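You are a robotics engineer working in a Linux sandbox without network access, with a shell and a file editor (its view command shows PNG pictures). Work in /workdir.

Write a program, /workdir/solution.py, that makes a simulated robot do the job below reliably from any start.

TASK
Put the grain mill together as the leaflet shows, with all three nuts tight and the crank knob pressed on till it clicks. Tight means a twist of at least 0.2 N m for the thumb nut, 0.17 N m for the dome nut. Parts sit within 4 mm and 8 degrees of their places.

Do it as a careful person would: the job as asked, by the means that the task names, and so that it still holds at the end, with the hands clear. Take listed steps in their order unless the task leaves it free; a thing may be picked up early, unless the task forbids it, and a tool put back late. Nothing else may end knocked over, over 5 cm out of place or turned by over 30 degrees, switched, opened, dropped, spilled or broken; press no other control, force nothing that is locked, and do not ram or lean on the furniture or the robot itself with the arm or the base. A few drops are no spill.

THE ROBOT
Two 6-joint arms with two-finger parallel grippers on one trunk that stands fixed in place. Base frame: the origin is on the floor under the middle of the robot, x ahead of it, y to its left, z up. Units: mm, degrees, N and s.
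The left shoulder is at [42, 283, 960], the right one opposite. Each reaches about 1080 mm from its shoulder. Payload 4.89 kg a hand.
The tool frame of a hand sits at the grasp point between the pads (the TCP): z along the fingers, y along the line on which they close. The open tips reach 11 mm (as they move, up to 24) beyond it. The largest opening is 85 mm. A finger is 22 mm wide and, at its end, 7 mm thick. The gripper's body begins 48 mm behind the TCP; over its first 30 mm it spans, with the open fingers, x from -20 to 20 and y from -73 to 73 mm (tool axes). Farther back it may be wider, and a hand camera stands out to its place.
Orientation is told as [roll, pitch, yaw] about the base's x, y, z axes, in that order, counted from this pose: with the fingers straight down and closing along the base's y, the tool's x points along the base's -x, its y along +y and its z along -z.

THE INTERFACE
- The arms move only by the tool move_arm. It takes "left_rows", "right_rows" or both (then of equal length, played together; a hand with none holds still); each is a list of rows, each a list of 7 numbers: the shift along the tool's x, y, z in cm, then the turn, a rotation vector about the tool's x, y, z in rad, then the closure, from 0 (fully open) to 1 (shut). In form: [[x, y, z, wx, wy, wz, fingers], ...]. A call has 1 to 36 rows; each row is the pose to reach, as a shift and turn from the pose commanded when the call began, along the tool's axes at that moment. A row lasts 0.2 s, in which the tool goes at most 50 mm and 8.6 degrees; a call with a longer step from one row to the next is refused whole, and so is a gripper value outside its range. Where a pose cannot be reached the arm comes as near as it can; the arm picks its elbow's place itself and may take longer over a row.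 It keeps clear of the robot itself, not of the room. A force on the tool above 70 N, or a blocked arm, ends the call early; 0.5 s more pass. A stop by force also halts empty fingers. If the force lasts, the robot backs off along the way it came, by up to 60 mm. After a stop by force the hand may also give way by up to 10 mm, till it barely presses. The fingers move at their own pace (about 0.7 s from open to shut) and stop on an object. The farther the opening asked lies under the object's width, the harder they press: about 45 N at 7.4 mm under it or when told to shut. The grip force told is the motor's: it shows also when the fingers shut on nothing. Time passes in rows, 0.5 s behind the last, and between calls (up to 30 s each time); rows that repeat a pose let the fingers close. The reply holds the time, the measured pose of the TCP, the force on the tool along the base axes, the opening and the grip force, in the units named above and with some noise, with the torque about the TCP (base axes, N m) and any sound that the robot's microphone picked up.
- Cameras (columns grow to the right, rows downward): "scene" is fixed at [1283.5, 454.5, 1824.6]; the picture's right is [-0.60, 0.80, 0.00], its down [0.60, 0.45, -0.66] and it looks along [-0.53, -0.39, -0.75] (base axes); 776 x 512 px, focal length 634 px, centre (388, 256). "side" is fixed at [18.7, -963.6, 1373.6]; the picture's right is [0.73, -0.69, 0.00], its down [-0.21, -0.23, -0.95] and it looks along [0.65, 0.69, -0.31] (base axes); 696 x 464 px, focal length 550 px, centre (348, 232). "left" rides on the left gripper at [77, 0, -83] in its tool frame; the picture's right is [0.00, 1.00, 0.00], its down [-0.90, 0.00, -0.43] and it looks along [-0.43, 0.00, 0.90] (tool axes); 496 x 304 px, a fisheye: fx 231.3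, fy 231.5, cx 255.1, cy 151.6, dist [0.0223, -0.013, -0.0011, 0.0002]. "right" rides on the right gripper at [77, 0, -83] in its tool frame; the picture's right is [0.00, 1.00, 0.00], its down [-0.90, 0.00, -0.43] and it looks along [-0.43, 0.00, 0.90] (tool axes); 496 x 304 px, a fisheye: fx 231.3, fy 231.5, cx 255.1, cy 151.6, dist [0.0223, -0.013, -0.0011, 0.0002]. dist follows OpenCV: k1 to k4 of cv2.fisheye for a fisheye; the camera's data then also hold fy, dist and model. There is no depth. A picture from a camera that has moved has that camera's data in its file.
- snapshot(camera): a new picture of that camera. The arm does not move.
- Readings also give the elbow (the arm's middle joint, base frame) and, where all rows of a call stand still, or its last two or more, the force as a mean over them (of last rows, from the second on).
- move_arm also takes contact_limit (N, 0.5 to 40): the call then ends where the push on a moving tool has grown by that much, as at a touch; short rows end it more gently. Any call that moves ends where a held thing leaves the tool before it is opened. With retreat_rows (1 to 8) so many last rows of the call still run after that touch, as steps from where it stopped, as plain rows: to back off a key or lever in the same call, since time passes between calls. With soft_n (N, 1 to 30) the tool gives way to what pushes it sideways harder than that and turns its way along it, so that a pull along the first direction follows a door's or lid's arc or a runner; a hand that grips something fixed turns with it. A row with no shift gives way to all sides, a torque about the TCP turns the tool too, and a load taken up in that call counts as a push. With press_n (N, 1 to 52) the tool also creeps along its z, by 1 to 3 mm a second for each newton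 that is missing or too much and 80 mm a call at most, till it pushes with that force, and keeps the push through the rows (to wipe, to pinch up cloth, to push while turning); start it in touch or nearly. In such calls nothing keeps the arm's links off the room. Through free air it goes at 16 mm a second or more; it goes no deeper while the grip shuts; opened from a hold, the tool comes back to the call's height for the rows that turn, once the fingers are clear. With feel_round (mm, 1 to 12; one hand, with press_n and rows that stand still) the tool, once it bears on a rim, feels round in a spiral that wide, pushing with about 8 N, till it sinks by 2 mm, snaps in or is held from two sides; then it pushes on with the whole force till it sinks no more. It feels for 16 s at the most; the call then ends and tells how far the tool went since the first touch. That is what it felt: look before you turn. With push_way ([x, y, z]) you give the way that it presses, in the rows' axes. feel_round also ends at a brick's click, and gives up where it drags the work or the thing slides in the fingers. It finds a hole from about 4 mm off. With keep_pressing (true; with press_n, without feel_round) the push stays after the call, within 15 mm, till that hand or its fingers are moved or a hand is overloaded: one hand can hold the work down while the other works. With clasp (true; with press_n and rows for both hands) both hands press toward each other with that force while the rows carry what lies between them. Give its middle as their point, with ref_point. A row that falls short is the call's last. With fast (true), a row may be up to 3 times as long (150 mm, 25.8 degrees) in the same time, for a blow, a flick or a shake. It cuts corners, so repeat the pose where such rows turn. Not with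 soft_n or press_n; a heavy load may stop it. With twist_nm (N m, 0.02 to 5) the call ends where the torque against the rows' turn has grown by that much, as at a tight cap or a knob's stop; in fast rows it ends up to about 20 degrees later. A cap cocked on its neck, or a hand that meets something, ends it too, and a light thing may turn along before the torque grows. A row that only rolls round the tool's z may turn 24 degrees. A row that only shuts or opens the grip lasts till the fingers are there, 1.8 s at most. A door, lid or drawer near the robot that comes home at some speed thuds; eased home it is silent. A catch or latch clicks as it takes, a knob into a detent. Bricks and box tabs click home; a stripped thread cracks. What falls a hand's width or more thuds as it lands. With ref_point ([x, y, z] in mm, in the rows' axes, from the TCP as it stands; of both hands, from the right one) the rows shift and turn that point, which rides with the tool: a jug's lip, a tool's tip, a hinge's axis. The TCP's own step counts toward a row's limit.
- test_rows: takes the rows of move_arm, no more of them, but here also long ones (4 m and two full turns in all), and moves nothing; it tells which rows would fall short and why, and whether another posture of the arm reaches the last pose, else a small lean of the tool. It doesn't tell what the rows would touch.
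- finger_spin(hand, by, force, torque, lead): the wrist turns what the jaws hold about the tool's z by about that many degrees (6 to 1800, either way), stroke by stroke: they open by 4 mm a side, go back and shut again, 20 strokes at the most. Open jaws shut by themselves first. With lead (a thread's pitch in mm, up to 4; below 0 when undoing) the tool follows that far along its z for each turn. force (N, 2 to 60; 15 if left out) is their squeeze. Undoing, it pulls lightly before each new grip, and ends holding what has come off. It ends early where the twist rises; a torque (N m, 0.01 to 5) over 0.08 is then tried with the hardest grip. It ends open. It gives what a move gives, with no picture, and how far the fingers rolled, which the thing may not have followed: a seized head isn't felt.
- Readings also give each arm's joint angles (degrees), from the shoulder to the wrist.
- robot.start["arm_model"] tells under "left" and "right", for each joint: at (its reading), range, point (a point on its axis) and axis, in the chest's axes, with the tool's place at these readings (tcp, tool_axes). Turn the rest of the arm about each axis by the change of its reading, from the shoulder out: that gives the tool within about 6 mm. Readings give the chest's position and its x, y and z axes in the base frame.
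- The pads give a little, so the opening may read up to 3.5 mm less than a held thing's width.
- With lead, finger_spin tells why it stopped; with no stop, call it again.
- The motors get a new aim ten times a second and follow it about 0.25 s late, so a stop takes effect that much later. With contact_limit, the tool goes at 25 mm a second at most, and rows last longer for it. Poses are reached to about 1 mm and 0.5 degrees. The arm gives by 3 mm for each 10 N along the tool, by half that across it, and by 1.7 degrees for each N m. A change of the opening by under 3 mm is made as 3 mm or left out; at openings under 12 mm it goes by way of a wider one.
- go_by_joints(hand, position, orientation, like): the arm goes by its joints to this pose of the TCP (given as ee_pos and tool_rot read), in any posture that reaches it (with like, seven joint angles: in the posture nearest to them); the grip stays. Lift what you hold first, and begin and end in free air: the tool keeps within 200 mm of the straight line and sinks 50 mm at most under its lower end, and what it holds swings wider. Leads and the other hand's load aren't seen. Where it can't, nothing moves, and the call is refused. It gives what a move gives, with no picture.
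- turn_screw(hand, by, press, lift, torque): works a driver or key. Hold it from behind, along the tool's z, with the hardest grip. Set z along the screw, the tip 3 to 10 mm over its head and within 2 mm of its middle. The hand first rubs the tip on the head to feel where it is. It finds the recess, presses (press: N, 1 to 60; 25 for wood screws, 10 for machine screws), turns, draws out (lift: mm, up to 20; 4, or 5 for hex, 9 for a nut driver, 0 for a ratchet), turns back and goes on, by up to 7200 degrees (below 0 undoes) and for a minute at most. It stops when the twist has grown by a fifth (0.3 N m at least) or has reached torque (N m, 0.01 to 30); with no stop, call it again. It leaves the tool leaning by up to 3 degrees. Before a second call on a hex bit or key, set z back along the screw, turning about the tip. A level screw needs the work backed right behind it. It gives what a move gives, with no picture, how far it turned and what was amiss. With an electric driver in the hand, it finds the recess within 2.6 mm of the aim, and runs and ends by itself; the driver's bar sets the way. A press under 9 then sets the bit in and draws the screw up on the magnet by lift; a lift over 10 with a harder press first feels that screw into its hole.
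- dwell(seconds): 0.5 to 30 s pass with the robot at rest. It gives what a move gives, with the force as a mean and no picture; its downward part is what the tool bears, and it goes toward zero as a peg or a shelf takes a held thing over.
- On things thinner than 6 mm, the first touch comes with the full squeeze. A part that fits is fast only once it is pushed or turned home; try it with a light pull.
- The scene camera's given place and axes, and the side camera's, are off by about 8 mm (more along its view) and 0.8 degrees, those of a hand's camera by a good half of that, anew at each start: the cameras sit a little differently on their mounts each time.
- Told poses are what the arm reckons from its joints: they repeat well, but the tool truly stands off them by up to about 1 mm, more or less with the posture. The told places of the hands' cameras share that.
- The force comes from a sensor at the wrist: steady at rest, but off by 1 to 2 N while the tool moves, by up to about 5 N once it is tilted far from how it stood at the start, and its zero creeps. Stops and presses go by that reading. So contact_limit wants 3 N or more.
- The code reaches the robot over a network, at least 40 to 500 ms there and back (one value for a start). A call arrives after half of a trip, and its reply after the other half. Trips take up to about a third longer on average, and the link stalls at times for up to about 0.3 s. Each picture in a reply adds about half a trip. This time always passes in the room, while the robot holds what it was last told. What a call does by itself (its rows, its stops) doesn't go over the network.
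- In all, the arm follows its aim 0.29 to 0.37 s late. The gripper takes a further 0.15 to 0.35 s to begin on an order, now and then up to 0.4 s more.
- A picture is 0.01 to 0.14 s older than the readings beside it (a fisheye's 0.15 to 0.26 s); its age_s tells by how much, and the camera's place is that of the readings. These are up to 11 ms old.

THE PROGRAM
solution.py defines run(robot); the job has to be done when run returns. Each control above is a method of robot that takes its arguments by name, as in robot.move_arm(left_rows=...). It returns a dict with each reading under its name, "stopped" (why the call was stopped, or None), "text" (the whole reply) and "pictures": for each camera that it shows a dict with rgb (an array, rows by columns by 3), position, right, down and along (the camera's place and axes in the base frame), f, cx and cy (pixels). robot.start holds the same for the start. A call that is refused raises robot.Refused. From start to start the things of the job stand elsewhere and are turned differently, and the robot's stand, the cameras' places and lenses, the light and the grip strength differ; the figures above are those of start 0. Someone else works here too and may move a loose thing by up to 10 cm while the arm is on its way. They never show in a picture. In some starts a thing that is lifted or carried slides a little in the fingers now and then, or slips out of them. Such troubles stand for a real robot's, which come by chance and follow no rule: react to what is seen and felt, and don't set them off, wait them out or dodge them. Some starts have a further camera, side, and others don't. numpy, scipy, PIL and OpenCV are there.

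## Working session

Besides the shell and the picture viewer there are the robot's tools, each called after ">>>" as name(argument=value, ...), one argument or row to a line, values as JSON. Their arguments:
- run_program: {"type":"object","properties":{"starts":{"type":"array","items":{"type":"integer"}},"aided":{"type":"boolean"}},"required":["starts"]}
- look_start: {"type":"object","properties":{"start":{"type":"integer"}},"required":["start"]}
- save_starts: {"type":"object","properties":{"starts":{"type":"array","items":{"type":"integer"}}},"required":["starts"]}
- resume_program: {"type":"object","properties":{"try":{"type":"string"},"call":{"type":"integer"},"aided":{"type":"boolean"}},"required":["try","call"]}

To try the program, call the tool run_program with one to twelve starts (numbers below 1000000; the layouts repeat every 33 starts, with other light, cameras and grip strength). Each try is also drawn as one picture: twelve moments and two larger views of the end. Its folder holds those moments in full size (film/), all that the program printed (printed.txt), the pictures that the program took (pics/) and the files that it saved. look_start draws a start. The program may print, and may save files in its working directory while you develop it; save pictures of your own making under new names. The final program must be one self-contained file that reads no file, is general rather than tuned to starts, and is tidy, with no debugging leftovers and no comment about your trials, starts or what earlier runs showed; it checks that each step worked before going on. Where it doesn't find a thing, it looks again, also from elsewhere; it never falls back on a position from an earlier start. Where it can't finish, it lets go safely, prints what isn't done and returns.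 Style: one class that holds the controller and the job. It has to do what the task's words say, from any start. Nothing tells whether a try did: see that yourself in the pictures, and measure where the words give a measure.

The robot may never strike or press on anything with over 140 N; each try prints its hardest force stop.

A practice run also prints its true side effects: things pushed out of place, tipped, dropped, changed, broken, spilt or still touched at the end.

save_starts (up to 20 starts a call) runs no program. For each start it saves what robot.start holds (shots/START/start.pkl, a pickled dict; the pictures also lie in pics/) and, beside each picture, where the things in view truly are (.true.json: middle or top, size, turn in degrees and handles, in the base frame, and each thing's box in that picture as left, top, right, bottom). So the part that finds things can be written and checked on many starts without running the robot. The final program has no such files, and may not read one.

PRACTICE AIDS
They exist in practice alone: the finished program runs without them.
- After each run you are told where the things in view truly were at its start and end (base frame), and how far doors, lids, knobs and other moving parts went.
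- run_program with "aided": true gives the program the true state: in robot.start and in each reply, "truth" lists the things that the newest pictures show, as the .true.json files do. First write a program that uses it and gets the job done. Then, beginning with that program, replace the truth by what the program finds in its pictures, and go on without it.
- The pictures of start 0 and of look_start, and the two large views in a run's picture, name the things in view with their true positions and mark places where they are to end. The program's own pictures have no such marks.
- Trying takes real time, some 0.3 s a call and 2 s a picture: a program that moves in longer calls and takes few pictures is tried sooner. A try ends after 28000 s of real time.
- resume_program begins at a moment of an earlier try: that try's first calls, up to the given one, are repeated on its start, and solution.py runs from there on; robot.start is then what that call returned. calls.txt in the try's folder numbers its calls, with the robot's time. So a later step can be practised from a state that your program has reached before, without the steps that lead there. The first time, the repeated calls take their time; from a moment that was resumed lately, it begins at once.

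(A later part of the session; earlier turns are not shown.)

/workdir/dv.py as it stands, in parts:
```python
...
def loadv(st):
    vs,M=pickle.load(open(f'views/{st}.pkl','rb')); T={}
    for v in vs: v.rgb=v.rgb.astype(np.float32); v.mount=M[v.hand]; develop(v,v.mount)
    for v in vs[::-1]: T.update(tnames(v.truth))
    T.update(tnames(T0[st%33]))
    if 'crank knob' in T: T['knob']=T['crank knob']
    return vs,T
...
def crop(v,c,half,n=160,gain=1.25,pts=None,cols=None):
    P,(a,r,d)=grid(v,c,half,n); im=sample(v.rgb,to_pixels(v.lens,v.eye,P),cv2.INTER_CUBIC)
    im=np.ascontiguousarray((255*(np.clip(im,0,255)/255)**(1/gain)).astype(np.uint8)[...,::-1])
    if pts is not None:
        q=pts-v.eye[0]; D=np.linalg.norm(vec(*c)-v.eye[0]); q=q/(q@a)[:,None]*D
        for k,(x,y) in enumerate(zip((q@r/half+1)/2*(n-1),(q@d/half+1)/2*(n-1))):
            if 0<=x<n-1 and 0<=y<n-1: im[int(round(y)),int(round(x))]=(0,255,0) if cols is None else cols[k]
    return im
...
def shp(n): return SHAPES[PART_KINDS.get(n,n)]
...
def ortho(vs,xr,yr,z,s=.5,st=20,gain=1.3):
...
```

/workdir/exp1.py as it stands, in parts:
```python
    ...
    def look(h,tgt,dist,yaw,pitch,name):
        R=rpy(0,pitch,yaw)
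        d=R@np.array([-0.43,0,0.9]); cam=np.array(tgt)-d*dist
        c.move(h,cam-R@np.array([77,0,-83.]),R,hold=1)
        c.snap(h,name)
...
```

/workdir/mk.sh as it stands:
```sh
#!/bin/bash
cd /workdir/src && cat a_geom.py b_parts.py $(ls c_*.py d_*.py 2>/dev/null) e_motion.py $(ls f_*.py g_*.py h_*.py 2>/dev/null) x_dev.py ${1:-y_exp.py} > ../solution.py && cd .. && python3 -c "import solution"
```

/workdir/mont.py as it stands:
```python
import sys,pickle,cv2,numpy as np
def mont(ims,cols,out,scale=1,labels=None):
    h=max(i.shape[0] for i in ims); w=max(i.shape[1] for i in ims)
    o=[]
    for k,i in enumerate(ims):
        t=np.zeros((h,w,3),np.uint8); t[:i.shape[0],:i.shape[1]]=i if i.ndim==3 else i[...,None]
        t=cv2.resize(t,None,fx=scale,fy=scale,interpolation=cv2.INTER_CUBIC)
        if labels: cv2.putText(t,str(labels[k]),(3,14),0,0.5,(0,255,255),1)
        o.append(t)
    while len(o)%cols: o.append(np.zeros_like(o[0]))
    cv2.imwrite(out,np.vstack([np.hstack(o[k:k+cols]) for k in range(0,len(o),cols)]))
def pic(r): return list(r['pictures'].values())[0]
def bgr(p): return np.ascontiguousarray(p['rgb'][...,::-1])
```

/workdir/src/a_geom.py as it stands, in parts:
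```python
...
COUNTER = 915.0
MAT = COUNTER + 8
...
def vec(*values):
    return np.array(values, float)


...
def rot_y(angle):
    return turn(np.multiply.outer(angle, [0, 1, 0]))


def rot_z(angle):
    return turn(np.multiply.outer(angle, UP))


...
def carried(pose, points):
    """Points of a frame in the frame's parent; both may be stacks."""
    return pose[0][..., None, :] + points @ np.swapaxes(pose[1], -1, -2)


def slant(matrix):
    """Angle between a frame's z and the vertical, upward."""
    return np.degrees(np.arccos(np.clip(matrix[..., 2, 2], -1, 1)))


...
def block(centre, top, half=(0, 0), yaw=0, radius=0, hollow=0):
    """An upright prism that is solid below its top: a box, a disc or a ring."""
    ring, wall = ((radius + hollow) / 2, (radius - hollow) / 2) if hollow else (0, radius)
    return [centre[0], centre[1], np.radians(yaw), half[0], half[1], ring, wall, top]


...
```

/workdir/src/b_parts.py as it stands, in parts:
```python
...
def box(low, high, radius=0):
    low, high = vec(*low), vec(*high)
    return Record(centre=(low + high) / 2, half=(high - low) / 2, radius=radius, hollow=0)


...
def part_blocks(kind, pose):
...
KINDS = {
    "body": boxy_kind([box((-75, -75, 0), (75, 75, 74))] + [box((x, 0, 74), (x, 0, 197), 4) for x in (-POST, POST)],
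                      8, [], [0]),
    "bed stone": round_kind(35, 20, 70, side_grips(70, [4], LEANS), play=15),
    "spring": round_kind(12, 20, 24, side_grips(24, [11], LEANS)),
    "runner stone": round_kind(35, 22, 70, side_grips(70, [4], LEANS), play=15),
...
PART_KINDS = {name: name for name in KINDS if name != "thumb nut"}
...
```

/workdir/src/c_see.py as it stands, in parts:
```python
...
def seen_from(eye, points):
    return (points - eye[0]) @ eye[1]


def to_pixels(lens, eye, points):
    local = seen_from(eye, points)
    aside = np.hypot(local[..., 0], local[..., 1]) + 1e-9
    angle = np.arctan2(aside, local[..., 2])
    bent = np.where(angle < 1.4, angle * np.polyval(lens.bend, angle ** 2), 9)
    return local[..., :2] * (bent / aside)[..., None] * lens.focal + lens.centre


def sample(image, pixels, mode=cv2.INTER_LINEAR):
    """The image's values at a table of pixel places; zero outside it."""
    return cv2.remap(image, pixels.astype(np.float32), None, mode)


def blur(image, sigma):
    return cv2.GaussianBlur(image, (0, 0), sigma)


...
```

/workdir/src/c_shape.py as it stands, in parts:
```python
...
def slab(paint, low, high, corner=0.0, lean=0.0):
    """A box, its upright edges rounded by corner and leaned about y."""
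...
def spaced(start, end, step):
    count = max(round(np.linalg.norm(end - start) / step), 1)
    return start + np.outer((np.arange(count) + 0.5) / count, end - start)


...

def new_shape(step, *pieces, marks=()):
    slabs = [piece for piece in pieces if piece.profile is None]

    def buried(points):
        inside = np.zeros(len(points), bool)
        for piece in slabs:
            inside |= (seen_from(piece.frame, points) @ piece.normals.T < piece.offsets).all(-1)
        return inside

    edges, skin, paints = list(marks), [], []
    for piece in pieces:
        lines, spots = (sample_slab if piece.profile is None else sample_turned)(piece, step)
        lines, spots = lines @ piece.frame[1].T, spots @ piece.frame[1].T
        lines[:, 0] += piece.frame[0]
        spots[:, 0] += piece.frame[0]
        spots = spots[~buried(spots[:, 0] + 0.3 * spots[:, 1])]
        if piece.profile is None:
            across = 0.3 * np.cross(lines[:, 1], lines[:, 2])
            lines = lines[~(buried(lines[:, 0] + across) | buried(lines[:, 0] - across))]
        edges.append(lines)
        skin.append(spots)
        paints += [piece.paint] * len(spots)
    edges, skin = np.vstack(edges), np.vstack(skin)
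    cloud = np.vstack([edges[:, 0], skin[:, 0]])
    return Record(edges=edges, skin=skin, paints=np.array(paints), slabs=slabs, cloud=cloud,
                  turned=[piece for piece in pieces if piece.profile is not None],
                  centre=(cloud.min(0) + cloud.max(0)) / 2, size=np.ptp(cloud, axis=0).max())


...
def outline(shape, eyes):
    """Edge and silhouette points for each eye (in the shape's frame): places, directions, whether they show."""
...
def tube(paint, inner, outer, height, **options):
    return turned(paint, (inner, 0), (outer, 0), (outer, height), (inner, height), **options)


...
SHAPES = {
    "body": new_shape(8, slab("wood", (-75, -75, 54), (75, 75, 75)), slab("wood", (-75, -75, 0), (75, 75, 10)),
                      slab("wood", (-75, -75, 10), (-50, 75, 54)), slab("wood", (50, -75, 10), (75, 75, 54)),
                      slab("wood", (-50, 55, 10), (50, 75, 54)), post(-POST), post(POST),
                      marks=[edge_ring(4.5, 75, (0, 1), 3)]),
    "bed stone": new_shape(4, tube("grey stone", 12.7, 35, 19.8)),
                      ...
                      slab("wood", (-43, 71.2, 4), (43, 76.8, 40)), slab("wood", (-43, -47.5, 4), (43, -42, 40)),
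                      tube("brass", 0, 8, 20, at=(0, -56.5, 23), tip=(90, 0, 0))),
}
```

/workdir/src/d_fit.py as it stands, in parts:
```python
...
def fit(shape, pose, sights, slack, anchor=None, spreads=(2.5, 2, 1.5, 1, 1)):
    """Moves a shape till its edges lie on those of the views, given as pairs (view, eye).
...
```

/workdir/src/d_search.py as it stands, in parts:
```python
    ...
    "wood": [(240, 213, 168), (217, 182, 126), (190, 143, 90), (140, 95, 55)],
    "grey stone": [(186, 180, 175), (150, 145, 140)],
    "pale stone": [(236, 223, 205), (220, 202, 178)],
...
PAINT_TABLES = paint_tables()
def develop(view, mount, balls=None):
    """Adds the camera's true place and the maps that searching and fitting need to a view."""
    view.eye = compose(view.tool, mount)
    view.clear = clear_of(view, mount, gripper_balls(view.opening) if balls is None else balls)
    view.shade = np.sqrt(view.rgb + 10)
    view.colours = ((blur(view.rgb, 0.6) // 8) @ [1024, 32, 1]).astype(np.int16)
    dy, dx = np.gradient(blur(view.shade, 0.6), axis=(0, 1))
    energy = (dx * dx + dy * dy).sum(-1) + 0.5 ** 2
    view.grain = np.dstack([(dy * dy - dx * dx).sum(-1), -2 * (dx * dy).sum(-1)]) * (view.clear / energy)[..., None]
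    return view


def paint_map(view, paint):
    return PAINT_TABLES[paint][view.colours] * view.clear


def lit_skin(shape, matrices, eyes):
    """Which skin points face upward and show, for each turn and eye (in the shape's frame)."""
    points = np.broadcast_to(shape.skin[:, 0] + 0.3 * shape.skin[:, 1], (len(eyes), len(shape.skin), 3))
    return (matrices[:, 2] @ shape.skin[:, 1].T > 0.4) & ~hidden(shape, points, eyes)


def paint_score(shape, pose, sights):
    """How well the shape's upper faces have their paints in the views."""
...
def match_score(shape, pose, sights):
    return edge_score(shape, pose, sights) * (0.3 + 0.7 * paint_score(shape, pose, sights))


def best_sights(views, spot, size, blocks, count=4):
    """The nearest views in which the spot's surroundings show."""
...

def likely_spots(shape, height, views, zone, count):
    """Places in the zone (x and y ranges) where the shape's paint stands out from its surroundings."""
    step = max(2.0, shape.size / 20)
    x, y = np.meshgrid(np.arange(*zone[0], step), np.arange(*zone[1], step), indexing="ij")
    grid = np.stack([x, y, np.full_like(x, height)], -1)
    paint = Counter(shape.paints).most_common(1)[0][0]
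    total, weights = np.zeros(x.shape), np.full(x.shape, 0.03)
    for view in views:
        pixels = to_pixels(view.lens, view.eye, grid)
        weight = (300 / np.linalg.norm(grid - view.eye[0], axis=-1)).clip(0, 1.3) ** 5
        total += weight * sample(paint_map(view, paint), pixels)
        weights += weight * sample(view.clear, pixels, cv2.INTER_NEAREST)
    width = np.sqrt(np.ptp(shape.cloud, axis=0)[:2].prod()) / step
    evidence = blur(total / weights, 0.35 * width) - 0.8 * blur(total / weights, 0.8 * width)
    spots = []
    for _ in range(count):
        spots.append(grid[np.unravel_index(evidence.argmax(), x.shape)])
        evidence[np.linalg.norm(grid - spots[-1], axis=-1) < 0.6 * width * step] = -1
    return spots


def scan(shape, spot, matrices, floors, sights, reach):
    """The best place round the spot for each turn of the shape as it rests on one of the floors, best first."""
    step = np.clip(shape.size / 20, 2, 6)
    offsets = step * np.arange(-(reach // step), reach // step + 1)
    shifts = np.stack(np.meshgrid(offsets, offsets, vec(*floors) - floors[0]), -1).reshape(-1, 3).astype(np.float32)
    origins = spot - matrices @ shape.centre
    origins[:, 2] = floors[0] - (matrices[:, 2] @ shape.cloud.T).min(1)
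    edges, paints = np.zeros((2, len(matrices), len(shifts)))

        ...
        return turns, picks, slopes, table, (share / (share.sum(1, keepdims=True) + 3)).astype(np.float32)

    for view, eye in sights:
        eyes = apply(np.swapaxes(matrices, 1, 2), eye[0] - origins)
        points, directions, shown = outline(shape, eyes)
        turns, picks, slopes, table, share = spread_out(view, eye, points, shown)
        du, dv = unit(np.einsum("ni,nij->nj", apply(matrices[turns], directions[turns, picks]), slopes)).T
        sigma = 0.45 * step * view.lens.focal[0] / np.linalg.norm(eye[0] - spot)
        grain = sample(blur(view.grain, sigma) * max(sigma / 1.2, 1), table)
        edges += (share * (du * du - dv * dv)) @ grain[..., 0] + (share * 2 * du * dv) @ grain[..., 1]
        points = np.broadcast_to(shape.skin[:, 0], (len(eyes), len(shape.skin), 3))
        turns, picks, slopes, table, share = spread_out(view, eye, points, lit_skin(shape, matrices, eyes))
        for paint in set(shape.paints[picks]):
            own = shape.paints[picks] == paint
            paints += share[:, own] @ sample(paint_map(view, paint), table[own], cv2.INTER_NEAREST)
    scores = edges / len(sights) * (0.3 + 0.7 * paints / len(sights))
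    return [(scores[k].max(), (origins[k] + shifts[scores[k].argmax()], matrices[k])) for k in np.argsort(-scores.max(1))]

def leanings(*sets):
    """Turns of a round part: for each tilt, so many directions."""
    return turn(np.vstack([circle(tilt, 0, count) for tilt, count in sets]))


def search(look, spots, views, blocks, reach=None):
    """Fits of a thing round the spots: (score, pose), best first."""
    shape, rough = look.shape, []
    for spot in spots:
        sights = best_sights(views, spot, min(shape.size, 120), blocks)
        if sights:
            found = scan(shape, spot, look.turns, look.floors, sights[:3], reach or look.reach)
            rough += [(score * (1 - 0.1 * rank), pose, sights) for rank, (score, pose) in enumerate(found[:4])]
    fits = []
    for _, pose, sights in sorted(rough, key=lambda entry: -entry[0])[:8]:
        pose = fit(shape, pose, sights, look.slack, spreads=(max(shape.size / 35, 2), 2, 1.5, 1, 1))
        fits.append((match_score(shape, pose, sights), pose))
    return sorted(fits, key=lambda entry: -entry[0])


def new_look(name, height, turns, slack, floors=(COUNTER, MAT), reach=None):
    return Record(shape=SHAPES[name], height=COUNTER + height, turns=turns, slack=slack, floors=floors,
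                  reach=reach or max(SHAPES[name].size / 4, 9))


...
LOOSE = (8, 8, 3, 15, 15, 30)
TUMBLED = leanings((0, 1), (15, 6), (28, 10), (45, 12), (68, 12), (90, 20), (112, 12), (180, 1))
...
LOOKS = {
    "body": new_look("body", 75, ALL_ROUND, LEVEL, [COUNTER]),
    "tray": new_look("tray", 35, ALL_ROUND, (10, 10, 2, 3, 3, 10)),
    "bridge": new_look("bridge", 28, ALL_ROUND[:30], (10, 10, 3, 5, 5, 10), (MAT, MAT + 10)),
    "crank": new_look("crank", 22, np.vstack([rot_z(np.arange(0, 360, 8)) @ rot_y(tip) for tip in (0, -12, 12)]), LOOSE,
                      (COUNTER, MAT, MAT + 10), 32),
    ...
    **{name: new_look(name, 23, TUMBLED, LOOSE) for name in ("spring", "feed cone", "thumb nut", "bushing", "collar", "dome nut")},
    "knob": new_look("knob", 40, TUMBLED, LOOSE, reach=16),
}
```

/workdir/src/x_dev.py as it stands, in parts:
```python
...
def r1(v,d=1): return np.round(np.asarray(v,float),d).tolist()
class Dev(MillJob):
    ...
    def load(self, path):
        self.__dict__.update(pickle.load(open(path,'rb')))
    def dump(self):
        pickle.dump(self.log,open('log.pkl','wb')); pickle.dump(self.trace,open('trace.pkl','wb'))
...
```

```bash
cd /workdir; python3 - <<'E'
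import re
p='src/c_shape.py'; s=open(p).read()
s=s.replace('''                      tube("brass", 0, 8, 20, at=(0, -56.5, 23), tip=(90, 0, 0))),
}''','''                      tube("brass", 0, 8, 20, at=(0, -56.5, 23), tip=(90, 0, 0))),
    "small board": new_shape(12, slab("felt", (-100, -115, 0), (100, 115, 8), 12)),
    "long board": new_shape(14, slab("felt", (-100, -230, 0), (100, 230, 8), 12), slab("wood", (45, -70, 8), (75, -40, 38))),
    "scale": new_shape(10, slab("black", (0, -82, 3), (215, 82, 18), 15), slab("white", (10, -30, 18), (35, 30, 18.5))),
    "sponge": new_shape(6, slab("brass", (-47, -32, 0), (47, 32, 24), 8), slab("green", (-47, -32, 24), (47, 32, 32), 8)),
    "leaflet": new_shape(14, slab("white", (3, -428, 2), (314, 0, 3), lean=-57)),
}''')
s=s.replace('''        edges.append(lines)
        skin.append(spots)
''','''        edges.append(lines)
        skin.append(spots)
        piece.rim = lines[:, 0]
''')
open(p,'w').write(s)

p='src/d_search.py'; s=open(p).read()
s=s.replace('''    view.shade = np.sqrt''','''    view.vacant = view.clear.copy()
    view.shade = np.sqrt''')
a=s.index('def likely_spots'); b=s.index('def scan(')
s=s[:a]+'''def account_for(views, shape, pose):
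    """Takes a thing that has been found out of what is left to search in the views."""
    for view in views:
        for piece in shape.slabs + shape.turned:
            pixels = to_pixels(view.lens, view.eye, carried(pose, piece.rim))
            pixels = pixels[np.linalg.norm(pixels - view.lens.centre, axis=1) < 400].astype(np.int32)
            if len(pixels) > 2:
                hull = cv2.convexHull(pixels)
                cv2.fillConvexPoly(view.vacant, hull, 0)
                cv2.polylines(view.vacant, [hull], True, 0, 3)


def likely_spots(look, views, zone, count):
    """Places in the zone (low and high corner) where a thing's paint stands out from its surroundings."""
    shape = look.shape
    step = max(2.0, shape.size / 20)
    x, y = np.meshgrid(*[np.arange(low, high, step) for low, high in zip(*zone)], indexing="ij")
    grid = np.stack([x, y, np.full_like(x, look.height)], -1)
    paint = Counter(shape.paints).most_common(1)[0][0]
    total, weights = np.zeros(x.shape), np.full(x.shape, 0.03)
    for view in views:
        pixels = to_pixels(view.lens, view.eye, grid)
        weight = (300 / np.linalg.norm(grid - view.eye[0], axis=-1)).clip(0, 1.3) ** 4
        total += weight * sample(np.sqrt(paint_map(view, paint)) * view.vacant, pixels)
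        weights += weight * sample(view.vacant + 0.2 * view.clear, pixels, cv2.INTER_NEAREST)
    width = np.sqrt(np.ptp(shape.cloud, axis=0)[:2].prod()) / step
    evidence = blur((total / weights) ** 2, 0.35 * width) - 0.8 * blur((total / weights) ** 2, 0.8 * width)
    spots = []
    for _ in range(count):
        spots.append(grid[np.unravel_index(evidence.argmax(), x.shape)])
        evidence[np.linalg.norm(grid - spots[-1], axis=-1) < 0.6 * width * step] = -1
    return spots


'''+s[b:]
a=s.index('def search('); b=s.index('def new_look')
s=s[:a]+'''def search(look, spots, views, blocks, reach=None):
    """Fits of a thing round the spots: (score, pose), best first."""
    shape, rough = look.shape, []
    for spot in spots:
        sights = best_sights(views, spot, min(shape.size, 120), blocks, look.sights)
        if sights:
            found = scan(shape, spot, look.turns, look.floors, sights[:look.sights - 1], reach or look.reach)
            rough += [(score * (1 - 0.1 * rank), pose, sights) for rank, (score, pose) in enumerate(found[:4])]
    fits = []
    for _, pose, sights in sorted(rough, key=lambda entry: -entry[0])[:12]:
        pose = fit(shape, pose, sights, look.slack, spreads=(np.clip(shape.size / 35, 2, 5), 2.5, 2, 1.5, 1, 1))
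        fits.append((match_score(shape, pose, sights), pose))
    return sorted(fits, key=lambda entry: -entry[0])


'''+s[b:]
s=s.replace('''                  reach=reach or max(SHAPES[name].size / 4, 9))''','''                  reach=reach or max(SHAPES[name].size / 4, 9), sights=6 if SHAPES[name].size > 200 else 4)''')
s=s.replace('''    "knob": new_look("knob", 40, TUMBLED, LOOSE, reach=16),
''','''    "knob": new_look("knob", 40, TUMBLED, LOOSE, reach=16),
    **{name: new_look(name, 8, rot_z(np.arange(-18, 19, 3)), (10, 10, 0.3, 0.1, 0.1, 5), [COUNTER], 50) for name in FIXTURES},
''')
open(p,'w').write(s)

p='src/b_parts.py'; s=open(p).read()
s+='''
# What else stands there: its place from the small board's middle, and the room that it takes up.
FIXTURES = {
    "small board": Record(place=vec(0, 0, 0), solids=[
        box((-88, -103, 0), (88, 103, 8), 12), box((-25, -38, 0), (-25, -38, 20), 4),
        box((-46, 24, 0), (-36, 105, 18)), box((29, 24, 0), (39, 105, 18))]),
    "long board": Record(place=vec(10, 570, 0), solids=[
        box((-88, -218, 0), (88, 218, 8), 12), box((45, -70, 0), (75, -40, 38))]),
    "scale": Record(place=vec(140, 5, 0), solids=[box((13, -69, 0), (200, 69, 21), 15), box((24, -53, 0), (24, -53, 30), 12)]),
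    "sponge": Record(place=vec(180, 185, 0), solids=[box((-48, -33, 0), (48, 33, 34))]),
    "leaflet": Record(place=vec(12, -121, 0), solids=[
        box((back - 4, -432, 0), (200, 5, 1.54 * back + 16)) for back in range(0, 170, 10)]),
}
BACKGROUND = Record(solids=[box((146, 420, 0), (400, 900, 48)), box((172, 265, 0), (400, 900, 150))])
'''
open(p,'w').write(s)
E
cat > ts.py <<'E'
from dv import *
def run_survey(V,verbose=False):
    none=np.array([block((0,0),0)]); found={}; sc={}
    def best(n,spots,blocks=none,reach=None):
        F=search(LOOKS[n],spots,V,blocks,reach); return F[0] if F else (0,None)
    zone=(vec(480,-620),vec(950,780))
    sc['body'],found['body']=best('body',likely_spots(LOOKS['body'],V,zone,3))
    b=found['body'][0]
    sc['small board'],found['small board']=best('small board',[b+vec(dx,dy,8) for dx in(-40,40) for dy in (-190,-270)])
    o=found['small board'][0]
    for n,f in FIXTURES.items():
        if n not in found: sc[n],found[n]=best(n,[o+f.place+SHAPES[n].centre])
    blocks=part_blocks(KINDS['body'],found['body'])+part_blocks(FIXTURES['leaflet'],found['leaflet'])
    for n in ('body','scale','sponge','leaflet'): account_for(V,SHAPES[n],found[n])
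    zone=(o[:2]+[-175,-260],o[:2]+[165,930])
    for stage in (('tray','hopper','spindle','bridge'),('casing','runner stone','bed stone','crank','knob'),('spring','feed cone','first thumb nut','second thumb nut','bushing','collar','dome nut')):
        C=[]; cache={}
        for n in stage:
            k=PART_KINDS[n]; lk=LOOKS[k]
            if k not in cache:
                spots=[carried(found['long board'],vec(60,-55,90)[None])[0]] if n=='spindle' else likely_spots(lk,V,zone,5 if lk.shape.size>60 else 9)
                cache[k]=search(lk,spots,V,np.array(blocks))
            C+=[(s,n,p) for s,p in cache[k]]
        for s,n,p in sorted(C,key=lambda e:-e[0]):
            c=p[0]+p[1]@shp(n).centre
            if n in found: continue
            if any(np.linalg.norm((c-q[0]-q[1]@shp(m).centre)[:2])<0.4*(np.ptp(shp(m).cloud,axis=0)[:2].min()+np.ptp(shp(n).cloud,axis=0)[:2].min()) for m,q in found.items() if m in PART_KINDS): continue
            found[n]=p; sc[n]=s
        for n in stage:
            if n in found:
                account_for(V,shp(n),found[n])
                if n in('tray','hopper','casing'): blocks+=part_blocks(KINDS[n],found[n])
    return found,sc
if __name__=='__main__':
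  res={}
  for s in eval(sys.argv[1]):
    vs,T=loadv(s); V=[v for v in vs if v.name=='survey']; t=time.process_time()
    found,sc=run_survey(V); res[s]=found; out=[]
    for n in PART_KINDS:
        if n not in found: out.append(f'!!{n} none'); continue
        p=found[n]; c=p[0]+p[1]@shp(n).centre
        tc=[T[m] for m in T if PART_KINDS.get(m)==PART_KINDS[n]]
        if not tc: out.append(f'{n[:6]}? {sc[n]:.2f} t{slant(p[1]):.0f}'); continue
        tt=min(tc,key=lambda x:np.linalg.norm(vec(*x['centre'])-c)); e=np.linalg.norm(vec(*tt['centre'])-c); dt=slant(p[1])-tt['tilt']
        if n in('spring','collar') and slant(p[1])>90: dt=180-slant(p[1])-tt['tilt']
        if e>8: out.append(f"!!{n[:9]} {sc[n]:.2f} e{e:.0f} t{tt['tilt']}")
        elif e>3.5 or abs(dt)>17 or sc[n]<.35: out.append(f"{n[:9]} {sc[n]:.2f} e{e:.0f} t{slant(p[1]):.0f}/{tt['tilt']}")
    rel=seen_from(found['small board'],vec(*T['bridge']['centre']))[:2]-[0,92]
    if abs(rel).max()>3: out.append(f'!!board {r1(rel,0)}')
    lf=found['leaflet'][0]-found['sponge'][0]-[-168,-306,0]; 
    if abs(lf).max()>6: out.append(f'leaf {r1(lf[:2],0)}')
    lf=found['scale'][0]-found['sponge'][0]-[-40,-180,0]; 
    if abs(lf).max()>4: out.append(f'scale {r1(lf[:2],0)}')
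    print(s,f'{time.process_time()-t:.0f}s',' | '.join(out),flush=True)
  pickle.dump(res,open(f'found{sys.argv[2]}.pkl','wb'))
E
./mk.sh y_data.py; export OMP_NUM_THREADS=1; python3 ts.py "STARTS[0::2]" 0 > o0.txt & python3 ts.py "STARTS[1::2]" 1 > o1.txt; wait; cat o0.txt o1.txt | sort -n
```

```text
Traceback (most recent call last):
  File "/workdir/ts.py", line 38, in <module>
    found,sc=run_survey(V); res[s]=found; out=[]
             ~~~~~~~~~~^^^
  File "/workdir/ts.py", line 13, in run_survey
    blocks=part_blocks(KINDS['body'],found['body'])+part_blocks(FIXTURES['leaflet'],found['leaflet'])
                                                    ~~~~~~~~~~~^^^^^^^^^^^^^^^^^^^^^^^^^^^^^^^^^^^^^^
  File "/workdir/solution.py", line 236, in part_blocks
    centre, axis = carried(pose, solid.centre[None])[0], pose[1][:, 2]
                   ~~~~~~~^^^^^^^^^^^^^^^^^^^^^^^^^^
  File "/workdir/solution.py", line 73, in carried
    return pose[0][..., None, :] + points @ np.swapaxes(pose[1], -1, -2)
           ~~~~^^^
TypeError: 'NoneType' object is not subscriptable
Traceback (most recent call last):
  File "/workdir/ts.py", line 38, in <module>
    found,sc=run_survey(V); res[s]=found; out=[]
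             ~~~~~~~~~~^^^
  File "/workdir/ts.py", line 13, in run_survey
    blocks=part_blocks(KINDS['body'],found['body'])+part_blocks(FIXTURES['leaflet'],found['leaflet'])
                                                    ~~~~~~~~~~~^^^^^^^^^^^^^^^^^^^^^^^^^^^^^^^^^^^^^^
  File "/workdir/solution.py", line 236, in part_blocks
    centre, axis = carried(pose, solid.centre[None])[0], pose[1][:, 2]
                   ~~~~~~~^^^^^^^^^^^^^^^^^^^^^^^^^^
  File "/workdir/solution.py", line 73, in carried
    return pose[0][..., None, :] + points @ np.swapaxes(pose[1], -1, -2)
           ~~~~^^^
TypeError: 'NoneType' object is not subscriptable
```

```bash
cd /workdir; python3 - <<'E'
p='src/c_shape.py'; s=open(p).read()
s=s.replace('def new_shape(step, *pieces, marks=()):','def new_shape(step, *pieces, marks=(), centre=None):')
s=s.replace('centre=(cloud.min(0) + cloud.max(0)) / 2, size','centre=vec(*centre or (cloud.min(0) + cloud.max(0)) / 2), size')
s=s.replace('''slab("white", (10, -30, 18), (35, 30, 18.5))),''','''slab("white", (10, -30, 18), (35, 30, 18.5)),
                       centre=(30, 0, 18)),''')
s=s.replace('(314, 0, 3), lean=-57)),','(314, 0, 3), lean=-57), centre=(15, -20, 30)),')
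s=s.replace('vec(*centre or (cloud.min(0) + cloud.max(0)) / 2)','vec(*centre) if centre else (cloud.min(0) + cloud.max(0)) / 2')
open(p,'w').write(s)
E
./mk.sh y_data.py; export OMP_NUM_THREADS=1; python3 ts.py "STARTS[0::2]" 0 > o0.txt & python3 ts.py "STARTS[1::2]" 1 > o1.txt; wait; cat o0.txt o1.txt | sort -n
```

```text
33 19s !!bed stone 0.17 e949 t0 | !!feed cone 0.37 e15 t0 | !!casing 0.11 e244 t0 | !!collar 0.34 e152 t0 | knob? 0.54 t102 | leaf [13.0, -3.0]
34 19s !!bed stone 0.17 e994 t12 | !!spring 0.25 e732 t0 | !!hopper 0.14 e900 t0 | collar 0.43 e7 t83/90 | dome nut 0.34 e3 t16/0 | knob? 0.54 t78 | leaf [5.0, -15.0]
35 19s !!bed stone 0.18 e1019 t13 | !!spring 0.19 e161 t90 | spindle 0.33 e1 t1/0 | !!hopper 0.18 e259 t0 | knob? 0.44 t2
36 19s !!bed stone 0.60 e233 t0 | !!spring 0.23 e95 t90 | !!runner st 0.17 e207 t0 | spindle 0.32 e2 t1/0 | !!hopper 0.17 e242 t0 | knob? 0.43 t1
37 19s !!bed stone 0.27 e888 t0 | !!spring 0.14 e67 t0 | !!feed cone 0.23 e477 t0 | !!collar 0.35 e181 t0 | knob? 0.62 t80 | leaf [1.0, -8.0]
38 18s !!bed stone 0.18 e207 t0 | !!spring 0.17 e68 t0 | spindle 0.31 e2 t0/0 | feed cone 0.28 e5 t91/0 | !!casing 0.13 e469 t0 | dome nut 0.35 e3 t19/0 | knob? 0.52 t80 | leaf [-2.0, -10.0]
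39 20s !!bed stone 0.25 e753 t0 | !!spring 0.18 e83 t27 | spindle 0.28 e1 t1/0 | !!collar 0.32 e141 t0 | !!dome nut 0.26 e188 t0 | knob? 0.60 t82 | leaf [1.0, -7.0]
40 20s !!bed stone 0.17 e840 t0 | !!spring 0.19 e862 t0 | !!feed cone 0.24 e429 t0 | !!casing 0.21 e739 t0 | !!hopper 0.18 e233 t11 | !!bushing 0.33 e618 t0 | !!collar 0.38 e54 t0 | !!dome nut 0.27 e58 t0 | knob? 0.43 t2 | leaf [-1.0, -11.0]
41 21s !!spring 0.22 e700 t0 | knob? 0.57 t80
42 20s !!bed stone 0.20 e1017 t0 | !!spring 0.27 e864 t0 | spindle 0.33 e1 t0/0 | !!hopper 0.16 e860 t0 | knob? 0.50 t2 | leaf [0.0, -9.0]
43 21s !!bed stone 0.19 e869 t0 | !!spring 0.28 e637 t0 | !!collar 0.37 e81 t0 | !!dome nut 0.39 e763 t0 | knob? 0.58 t81 | leaf [-0.0, -10.0]
44 21s !!spring 0.27 e780 t0 | spindle 0.32 e1 t0/0 | !!feed cone 0.22 e60 t23 | !!casing 0.17 e761 t0 | knob? 0.57 t84 | leaf [0.0, -6.0]
45 20s !!bed stone 0.66 e169 t0 | !!spring 0.06 e62 t0 | !!runner st 0.25 e763 t0 | spindle 0.30 e1 t0/0 | !!feed cone 0.28 e468 t0 | !!hopper 0.17 e221 t0 | dome nut 0.32 e5 t4/0 | knob? 0.41 t1 | !!second th 0.29 e83 t90
46 21s !!bed stone 0.11 e861 t0 | !!spring 0.32 e778 t0 | !!feed cone 0.35 e13 t0 | !!collar 0.39 e168 t0 | !!dome nut 0.48 e131 t0 | knob? 0.47 t81
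47 21s !!bed stone 0.19 e940 t0 | !!spring 0.16 e69 t0 | spindle 0.31 e1 t0/0 | !!hopper 0.14 e226 t0 | !!collar 0.32 e111 t0 | crank 0.33 e6 t8/24 | knob? 0.44 t1 | !!second th 0.35 e102 t44
48 20s !!bed stone 0.20 e944 t0 | !!spring 0.22 e158 t90 | spindle 0.27 e1 t1/0 | !!casing 0.19 e686 t0 | !!hopper 0.17 e1091 t0 | !!collar 0.29 e238 t0 | dome nut 0.39 e4 t2/0 | knob? 0.52 t2 | leaf [-1.0, -13.0]
49 21s !!bed stone 0.17 e860 t12 | !!spring 0.21 e730 t0 | !!hopper 0.14 e35 t8 | knob? 0.55 t81 | leaf [-6.0, -4.0]
50 20s !!bed stone 0.17 e963 t0 | !!spring 0.16 e72 t0 | spindle 0.29 e1 t0/0 | !!casing 0.13 e302 t0 | !!hopper 0.16 e333 t11 | !!dome nut 0.27 e88 t0 | knob? 0.40 t2 | leaf [3.0, -9.0]
51 18s !!bed stone 0.13 e135 t0 | !!spring 0.18 e646 t0 | spindle 0.31 e2 t1/0 | !!casing 0.21 e747 t0 | !!hopper 0.17 e314 t0 | collar 0.51 e2 t72/90 | !!dome nut 0.28 e513 t24 | knob? 0.59 t81 | leaf [-2.0, -11.0]
52 18s !!bed stone 0.64 e147 t0 | !!spring 0.20 e821 t0 | !!runner st 0.18 e210 t0 | spindle 0.28 e1 t0/0 | !!hopper 0.17 e308 t0 | knob? 0.48 t1 | leaf [0.0, -11.0]
53 17s !!bed stone 0.17 e182 t0 | !!spring 0.28 e57 t0 | !!runner st 0.15 e362 t23 | spindle 0.27 e2 t1/0 | !!feed cone 0.25 e190 t0 | !!casing 0.19 e859 t0 | !!hopper 0.14 e904 t0 | !!bushing 0.26 e577 t0 | !!collar 0.31 e119 t0 | !!dome nut 0.26 e594 t0 | knob? 0.54 t80 | leaf [-0.0, -11.0]
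54 17s !!bed stone 0.18 e1056 t10 | !!spring 0.27 e902 t0 | spindle 0.28 e1 t0/0 | !!feed cone 0.25 e457 t27 | !!hopper 0.15 e931 t12 | collar 0.47 e4 t68/90 | knob? 0.46 t2
55 18s !!bed stone 0.13 e94 t18 | !!spring 0.21 e68 t0 | spindle 0.31 e1 t0/0 | !!feed cone 0.31 e773 t25 | !!hopper 0.15 e268 t0 | !!bushing 0.27 e150 t0 | dome nut 0.32 e5 t10/0 | knob? 0.51 t83
57 18s !!bed stone 0.16 e883 t0 | !!spring 0.15 e61 t0 | spindle 0.31 e1 t0/0 | !!casing 0.26 e773 t0 | !!hopper 0.17 e290 t0 | knob? 0.65 t79 | leaf [0.0, -8.0]
58 18s !!bed stone 0.17 e950 t0 | !!spring 0.27 e860 t0 | !!collar 0.33 e796 t0 | dome nut 0.40 e4 t11/0 | knob? 0.59 t80
60 18s !!bed stone 0.23 e977 t0 | !!spring 0.17 e102 t0 | !!dome nut 0.29 e179 t0 | knob? 0.40 t2 | leaf [11.0, -7.0] | scale [14.0, 3.0]
61 17s !!bed stone 0.10 e815 t0 | !!spring 0.27 e699 t0 | spindle 0.33 e1 t0/0 | knob? 0.50 t95
62 17s !!bed stone 0.59 e162 t0 | !!spring 0.11 e154 t0 | !!runner st 0.21 e772 t0 | spindle 0.32 e1 t0/0 | !!feed cone 0.28 e132 t0 | !!casing 0.16 e758 t0 | !!hopper 0.17 e300 t0 | !!bushing 0.31 e659 t0 | !!collar 0.26 e61 t0 | knob? 0.52 t2 | second th 0.37 e5 t95/90 | leaf [-1.0, -13.0]
```

```bash
cd /workdir; cat > t.py <<'E'
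from dv import *
s=int(sys.argv[1]); vs,T=loadv(s); V=[v for v in vs if v.name=='survey']
y,x=np.meshgrid(np.arange(760,-500,-2.),np.arange(900,480,-2.)); G=np.stack([x,y,0*x+938],-1)
rows=[]
W=np.array([sample(v.clear,to_pixels(v.lens,v.eye,G),0)*(300/np.linalg.norm(G-v.eye[0],axis=-1)).clip(0,1.3)**4 for v in V])
U=[to_pixels(v.lens,v.eye,G) for v in V]
def show(m): return np.repeat((m.clip(0,1)*255).astype(np.uint8)[...,None],3,2)
rows.append(ortho(V,(480,900),(-500,760),938,s=2.,st=1000))
for p in ('steel','grey stone','white','black','wood'):
    I=np.array([sample(paint_map(v,p),u) for v,u in zip(V,U)]); rows.append(show((I*W).sum(0)/(W.sum(0)+.03)))
cv2.imwrite('v.png',np.vstack([np.hstack(rows[k:k+2]) for k in (0,2,4)]))
E
OMP_NUM_THREADS=1 python3 t.py 53
```

```text
(no output)
```

View /workdir/v.png

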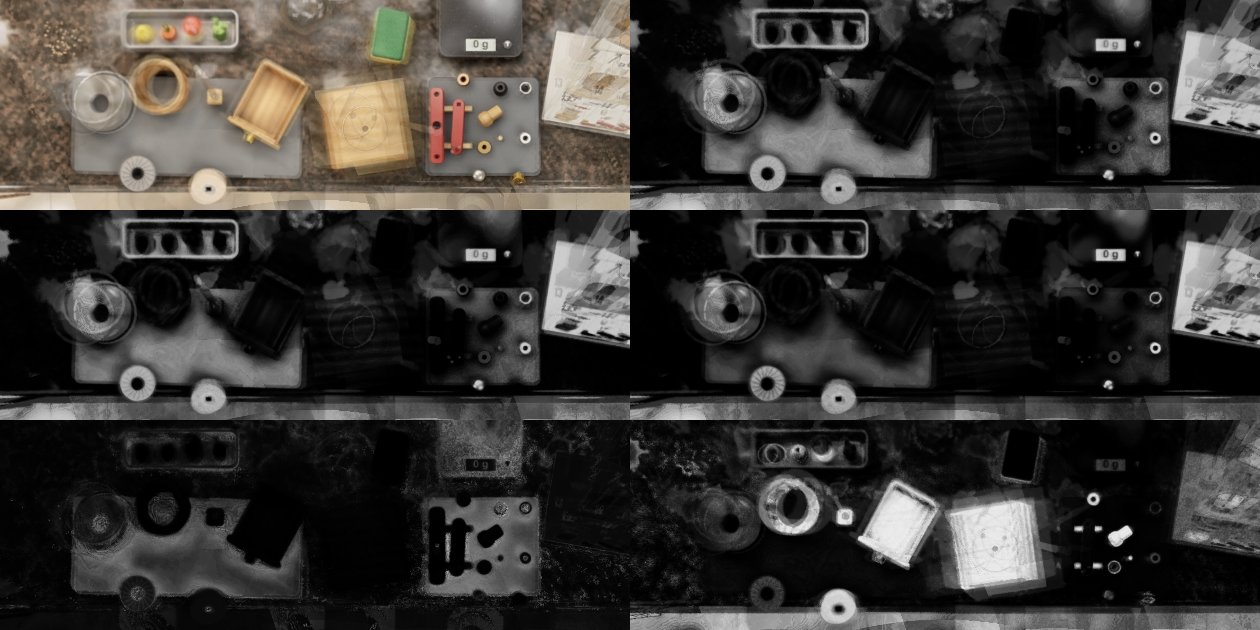

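```bash
cd /workdir; python3 - <<'E'
p='src/d_search.py'; s=open(p).read()
a=s.index('def likely_spots'); b=s.index('def scan(')
s=s[:a]+s[b:]
a=s.index('def search(')
s=s[:a]+'''def sweep(look, zone, views, blocks, count=7):
    """The likeliest places of a thing in a zone (low and high corner), from a rough scan of its tiles."""
    reach = np.clip(look.shape.size, 26, 45)
    axes = [spaced(vec(low), vec(high), 1.9 * reach)[:, 0] for low, high in zip(*zone)]
    hits, spots = [], []
    for x, y in np.stack(np.meshgrid(*axes), -1).reshape(-1, 2):
        spot = vec(x, y, MAT + look.shape.centre[2])
        sights = best_sights(views, spot, 1.5 * reach, blocks, 3)
        if sights:
            hits += scan(look.shape, spot, look.few_turns, [np.mean(look.floors)], sights, reach)[:3]
    for _, pose in sorted(hits, key=lambda hit: -hit[0]):
        spot = pose[0] + pose[1] @ look.shape.centre
        if all(np.linalg.norm((spot - other)[:2]) > look.reach for other in spots):
            spots.append(spot)
    return spots[:count]


'''+s[a:]
s=s.replace('''        grain = sample(blur(view.grain, sigma) * max(sigma / 1.2, 1), table)
''','''        grain = sample(soft_grain(view, round(2 * sigma + 0.5) / 2), table)
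''')
s=s.replace('''def paint_map(view, paint):
    return PAINT_TABLES[paint][view.colours] * view.clear
''','''def paint_map(view, paint):
    if paint not in view.maps:
        view.maps[paint] = PAINT_TABLES[paint][view.colours] * view.vacant
    return view.maps[paint]


def soft_grain(view, sigma):
    if sigma not in view.maps:
        view.maps[sigma] = blur(view.grain * view.vacant[..., None], sigma) * max(sigma / 1.2, 1)
    return view.maps[sigma]
''')
s=s.replace("    view.vacant = view.clear.copy()\n","    view.vacant, view.maps = view.clear.copy(), {}\n")
s=s.replace('''    for view in views:
        for piece in shape.slabs''','''    for view in views:
        view.maps = {}
        for piece in shape.slabs''')
s=s.replace("* (view.clear / energy)[..., None]","/ energy[..., None]")
a=s.index('def new_look')
s=s[:a]+'''def new_look(name, turns, few_turns, slack, floors=(COUNTER, MAT), reach=None):
    """How to search for a thing: the turns to try closely and roughly, and what it may stand on."""
    shape = SHAPES[name]
    return Record(shape=shape, turns=turns, few_turns=few_turns, slack=slack, floors=floors,
                  reach=reach or max(shape.size / 5, 8), sights=6 if shape.size > 200 else 4)


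def yaws(step, end=360, start=0):
    return rot_z(np.arange(start, end, step))


LEVEL = (10, 10, 0.5, 0.2, 0.2, 10)
LOOSE = (8, 8, 3, 15, 15, 30)
TUMBLED = leanings((0, 1), (15, 6), (28, 10), (45, 12), (68, 12), (90, 20), (112, 12), (180, 1))
FEW_TUMBLED = leanings((0, 1), (30, 5), (90, 8))
TIPPED = leanings((0, 1), (12, 8), (24, 12))
FEW_TIPPED = leanings((0, 1), (15, 4))
LOOKS = {
    "body": new_look("body", yaws(6), yaws(10, 90), LEVEL, [COUNTER]),
    "tray": new_look("tray", yaws(6), yaws(10, 180), (10, 10, 2, 3, 3, 10)),
    "bridge": new_look("bridge", yaws(6, 180), yaws(10, 180), (10, 10, 3, 5, 5, 10), (MAT, MAT + 10)),
    "crank": new_look("crank", np.vstack([yaws(8) @ rot_y(tip) for tip in (0, -11, 11, -22, 22)]), yaws(12, 180), LOOSE,
                      (COUNTER, MAT, MAT + 10)),
    "spindle": new_look("spindle", yaws(360), yaws(360), (10, 10, 1, 1, 1, 1), [MAT], 20),
    "knob": new_look("knob", TUMBLED, leanings((0, 1), (85, 12)), LOOSE),
    **{name: new_look(name, TIPPED, FEW_TIPPED, LOOSE) for name in ("bed stone", "runner stone", "casing", "hopper")},
    **{name: new_look(name, TUMBLED, FEW_TUMBLED, LOOSE)
       for name in ("spring", "feed cone", "thumb nut", "bushing", "collar", "dome nut")},
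    **{name: new_look(name, yaws(3, 19, -18), yaws(5, 11, -10), LEVEL, [COUNTER], 40) for name in FIXTURES},
}
'''
open(p,'w').write(s)
p='ts.py'; s=open(p).read()
s=s.replace("likely_spots(LOOKS['body'],V,zone,3)","sweep(LOOKS['body'],(vec(590,-200),vec(810,160)),V,none,2)")
s=s.replace("[b+vec(dx,dy,8) for dx in(-40,40) for dy in (-190,-270)]","sweep(LOOKS['small board'],(b[:2]+[-80,-310],b[:2]+[80,-150]),V,none,2)")
s=s.replace("likely_spots(lk,V,zone,5 if lk.shape.size>60 else 9)","sweep(lk,Z[n in ('tray','hopper','casing','runner stone','bed stone')],V,np.array(blocks),3 if lk.shape.size>60 else 6)")
s=s.replace("    zone=(o[:2]+[-175,-260],o[:2]+[165,930])","    l=found['long board'][0]; Z=[(o[:2]+[-130,-190],o[:2]+[150,170]),(l[:2]+[-130,-280],l[:2]+[130,300])]")
open(p,'w').write(s)
E
./mk.sh y_data.py; export OMP_NUM_THREADS=1; python3 ts.py "STARTS[0::2]" 0 > o0.txt & python3 ts.py "STARTS[1::2]" 1 > o1.txt; wait; cat o0.txt o1.txt | sort -n | sed 's/spindle 0.[23]. e[012] t[01]\/0 | //'
```

```text
33 23s !!feed cone 0.37 e15 t0 | knob? 0.54 t102 | leaf [13.0, -2.0]
34 24s collar 0.43 e7 t97/90 | dome nut 0.34 e3 t18/0 | knob? 0.54 t78 | leaf [5.0, -14.0]
35 26s !!spring none | knob? 0.44 t2
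36 26s !!bed stone 0.60 e233 t0 | !!spring none | !!runner st 0.23 e231 t0 | dome nut 0.42 e4 t5/0 | knob? 0.44 t1
37 27s knob? 0.62 t80
38 27s feed cone 0.33 e1 t5/0 | knob? 0.52 t80
39 27s spring 0.24 e2 t63/27 | !!feed cone 0.44 e17 t0 | dome nut 0.35 e2 t12/0 | knob? 0.57 t81
40 26s knob? 0.43 t6 | leaf [-1.0, -10.0]
41 27s knob? 0.61 t85
42 27s dome nut 0.42 e8 t169/0 | knob? 0.50 t2
43 28s dome nut 0.38 e3 t18/0 | knob? 0.57 t81
44 28s feed cone 0.30 e0 t22/23 | knob? 0.56 t85
45 28s !!bed stone 0.66 e169 t0 | !!spring 0.24 e149 t0 | !!runner st 0.26 e170 t0 | !!feed cone 0.40 e17 t0 | !!dome nut 0.37 e149 t0 | knob? 0.41 t1 | !!second th 0.29 e83 t90
46 28s spring 0.36 e6 t31/0 | !!feed cone 0.35 e14 t0 | knob? 0.47 t81
47 29s crank 0.33 e5 t12/24 | knob? 0.46 t0 | !!second th 0.35 e102 t44 | leaf [1.0, -7.0]
48 29s !!spring none | dome nut 0.39 e4 t2/0 | knob? 0.52 t2 | leaf [-1.0, -13.0]
49 29s knob? 0.55 t81 | leaf [-7.0, -2.0]
50 28s knob? 0.41 t3 | leaf [3.0, -9.0]
51 27s knob? 0.59 t81 | leaf [-2.0, -12.0]
52 27s !!bed stone 0.64 e147 t0 | !!runner st 0.27 e146 t0 | knob? 0.50 t1
53 26s knob? 0.54 t80 | leaf [-1.0, -11.0]
54 26s !!collar 0.30 e220 t90 | !!dome nut 0.42 e219 t0 | knob? 0.46 t2
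55 26s dome nut 0.29 e2 t3/0 | knob? 0.51 t79
57 26s knob? 0.65 t79
58 27s dome nut 0.40 e4 t11/0 | knob? 0.59 t80
60 27s dome nut 0.23 e5 t7/0 | knob? 0.40 t1 | leaf [11.0, -5.0] | scale [13.0, 3.0]
61 27s spring 0.43 e4 t16/0 | knob? 0.50 t95
62 26s knob? 0.49 t1 | second th 0.29 e4 t20/90 | leaf [-1.0, -13.0]
```

```bash
cd /workdir; cat > vf.py <<'E'
from dv import *
FD={**pickle.load(open('found0.pkl','rb')),**pickle.load(open('found1.pkl','rb'))}
rows=[]
for item in sys.argv[1:]:
    s,n=item.split(':'); s=int(s); n=[m for m in PART_KINDS if m.startswith(n)][0]
    vs,T=loadv(s); V=[v for v in vs if v.name=='survey']; c=vec(*T[n]['centre']); h=max(shp(n).size*.9,28)
    ims=[]
    for v,_ in best_sights(V,c,24,np.array([block((0,0),0)]),3):
        p=FD[s].get(n)
        pts=None
        if p is not None:
            q,d,sh=outline(shp(n),seen_from(p,v.eye[0])[None]); pts=carried(p,q[sh])
        ims.append(crop(v,c,h,150,pts=pts))
    cv=[v for v in vs if v.name==n]
    ims.append(crop(cv[0],c,h,150) if cv else ims[0]*0)
    while len(ims)<4: ims.append(ims[0]*0)
    cv2.putText(ims[0],item,(2,12),0,.4,(0,255,255)); rows.append(np.hstack(ims))
if len(rows)%2: rows.append(rows[0]*0)
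cv2.imwrite('v.png',np.vstack([np.hstack(rows[k:k+2]) for k in range(0,len(rows),2)]))
E
OMP_NUM_THREADS=1 python3 vf.py 33:feed 39:feed 45:feed 35:spring 36:spring 39:spring 45:second 47:second 54:collar 60:dome 36:bed 36:runner
```

```text
(no output)
```

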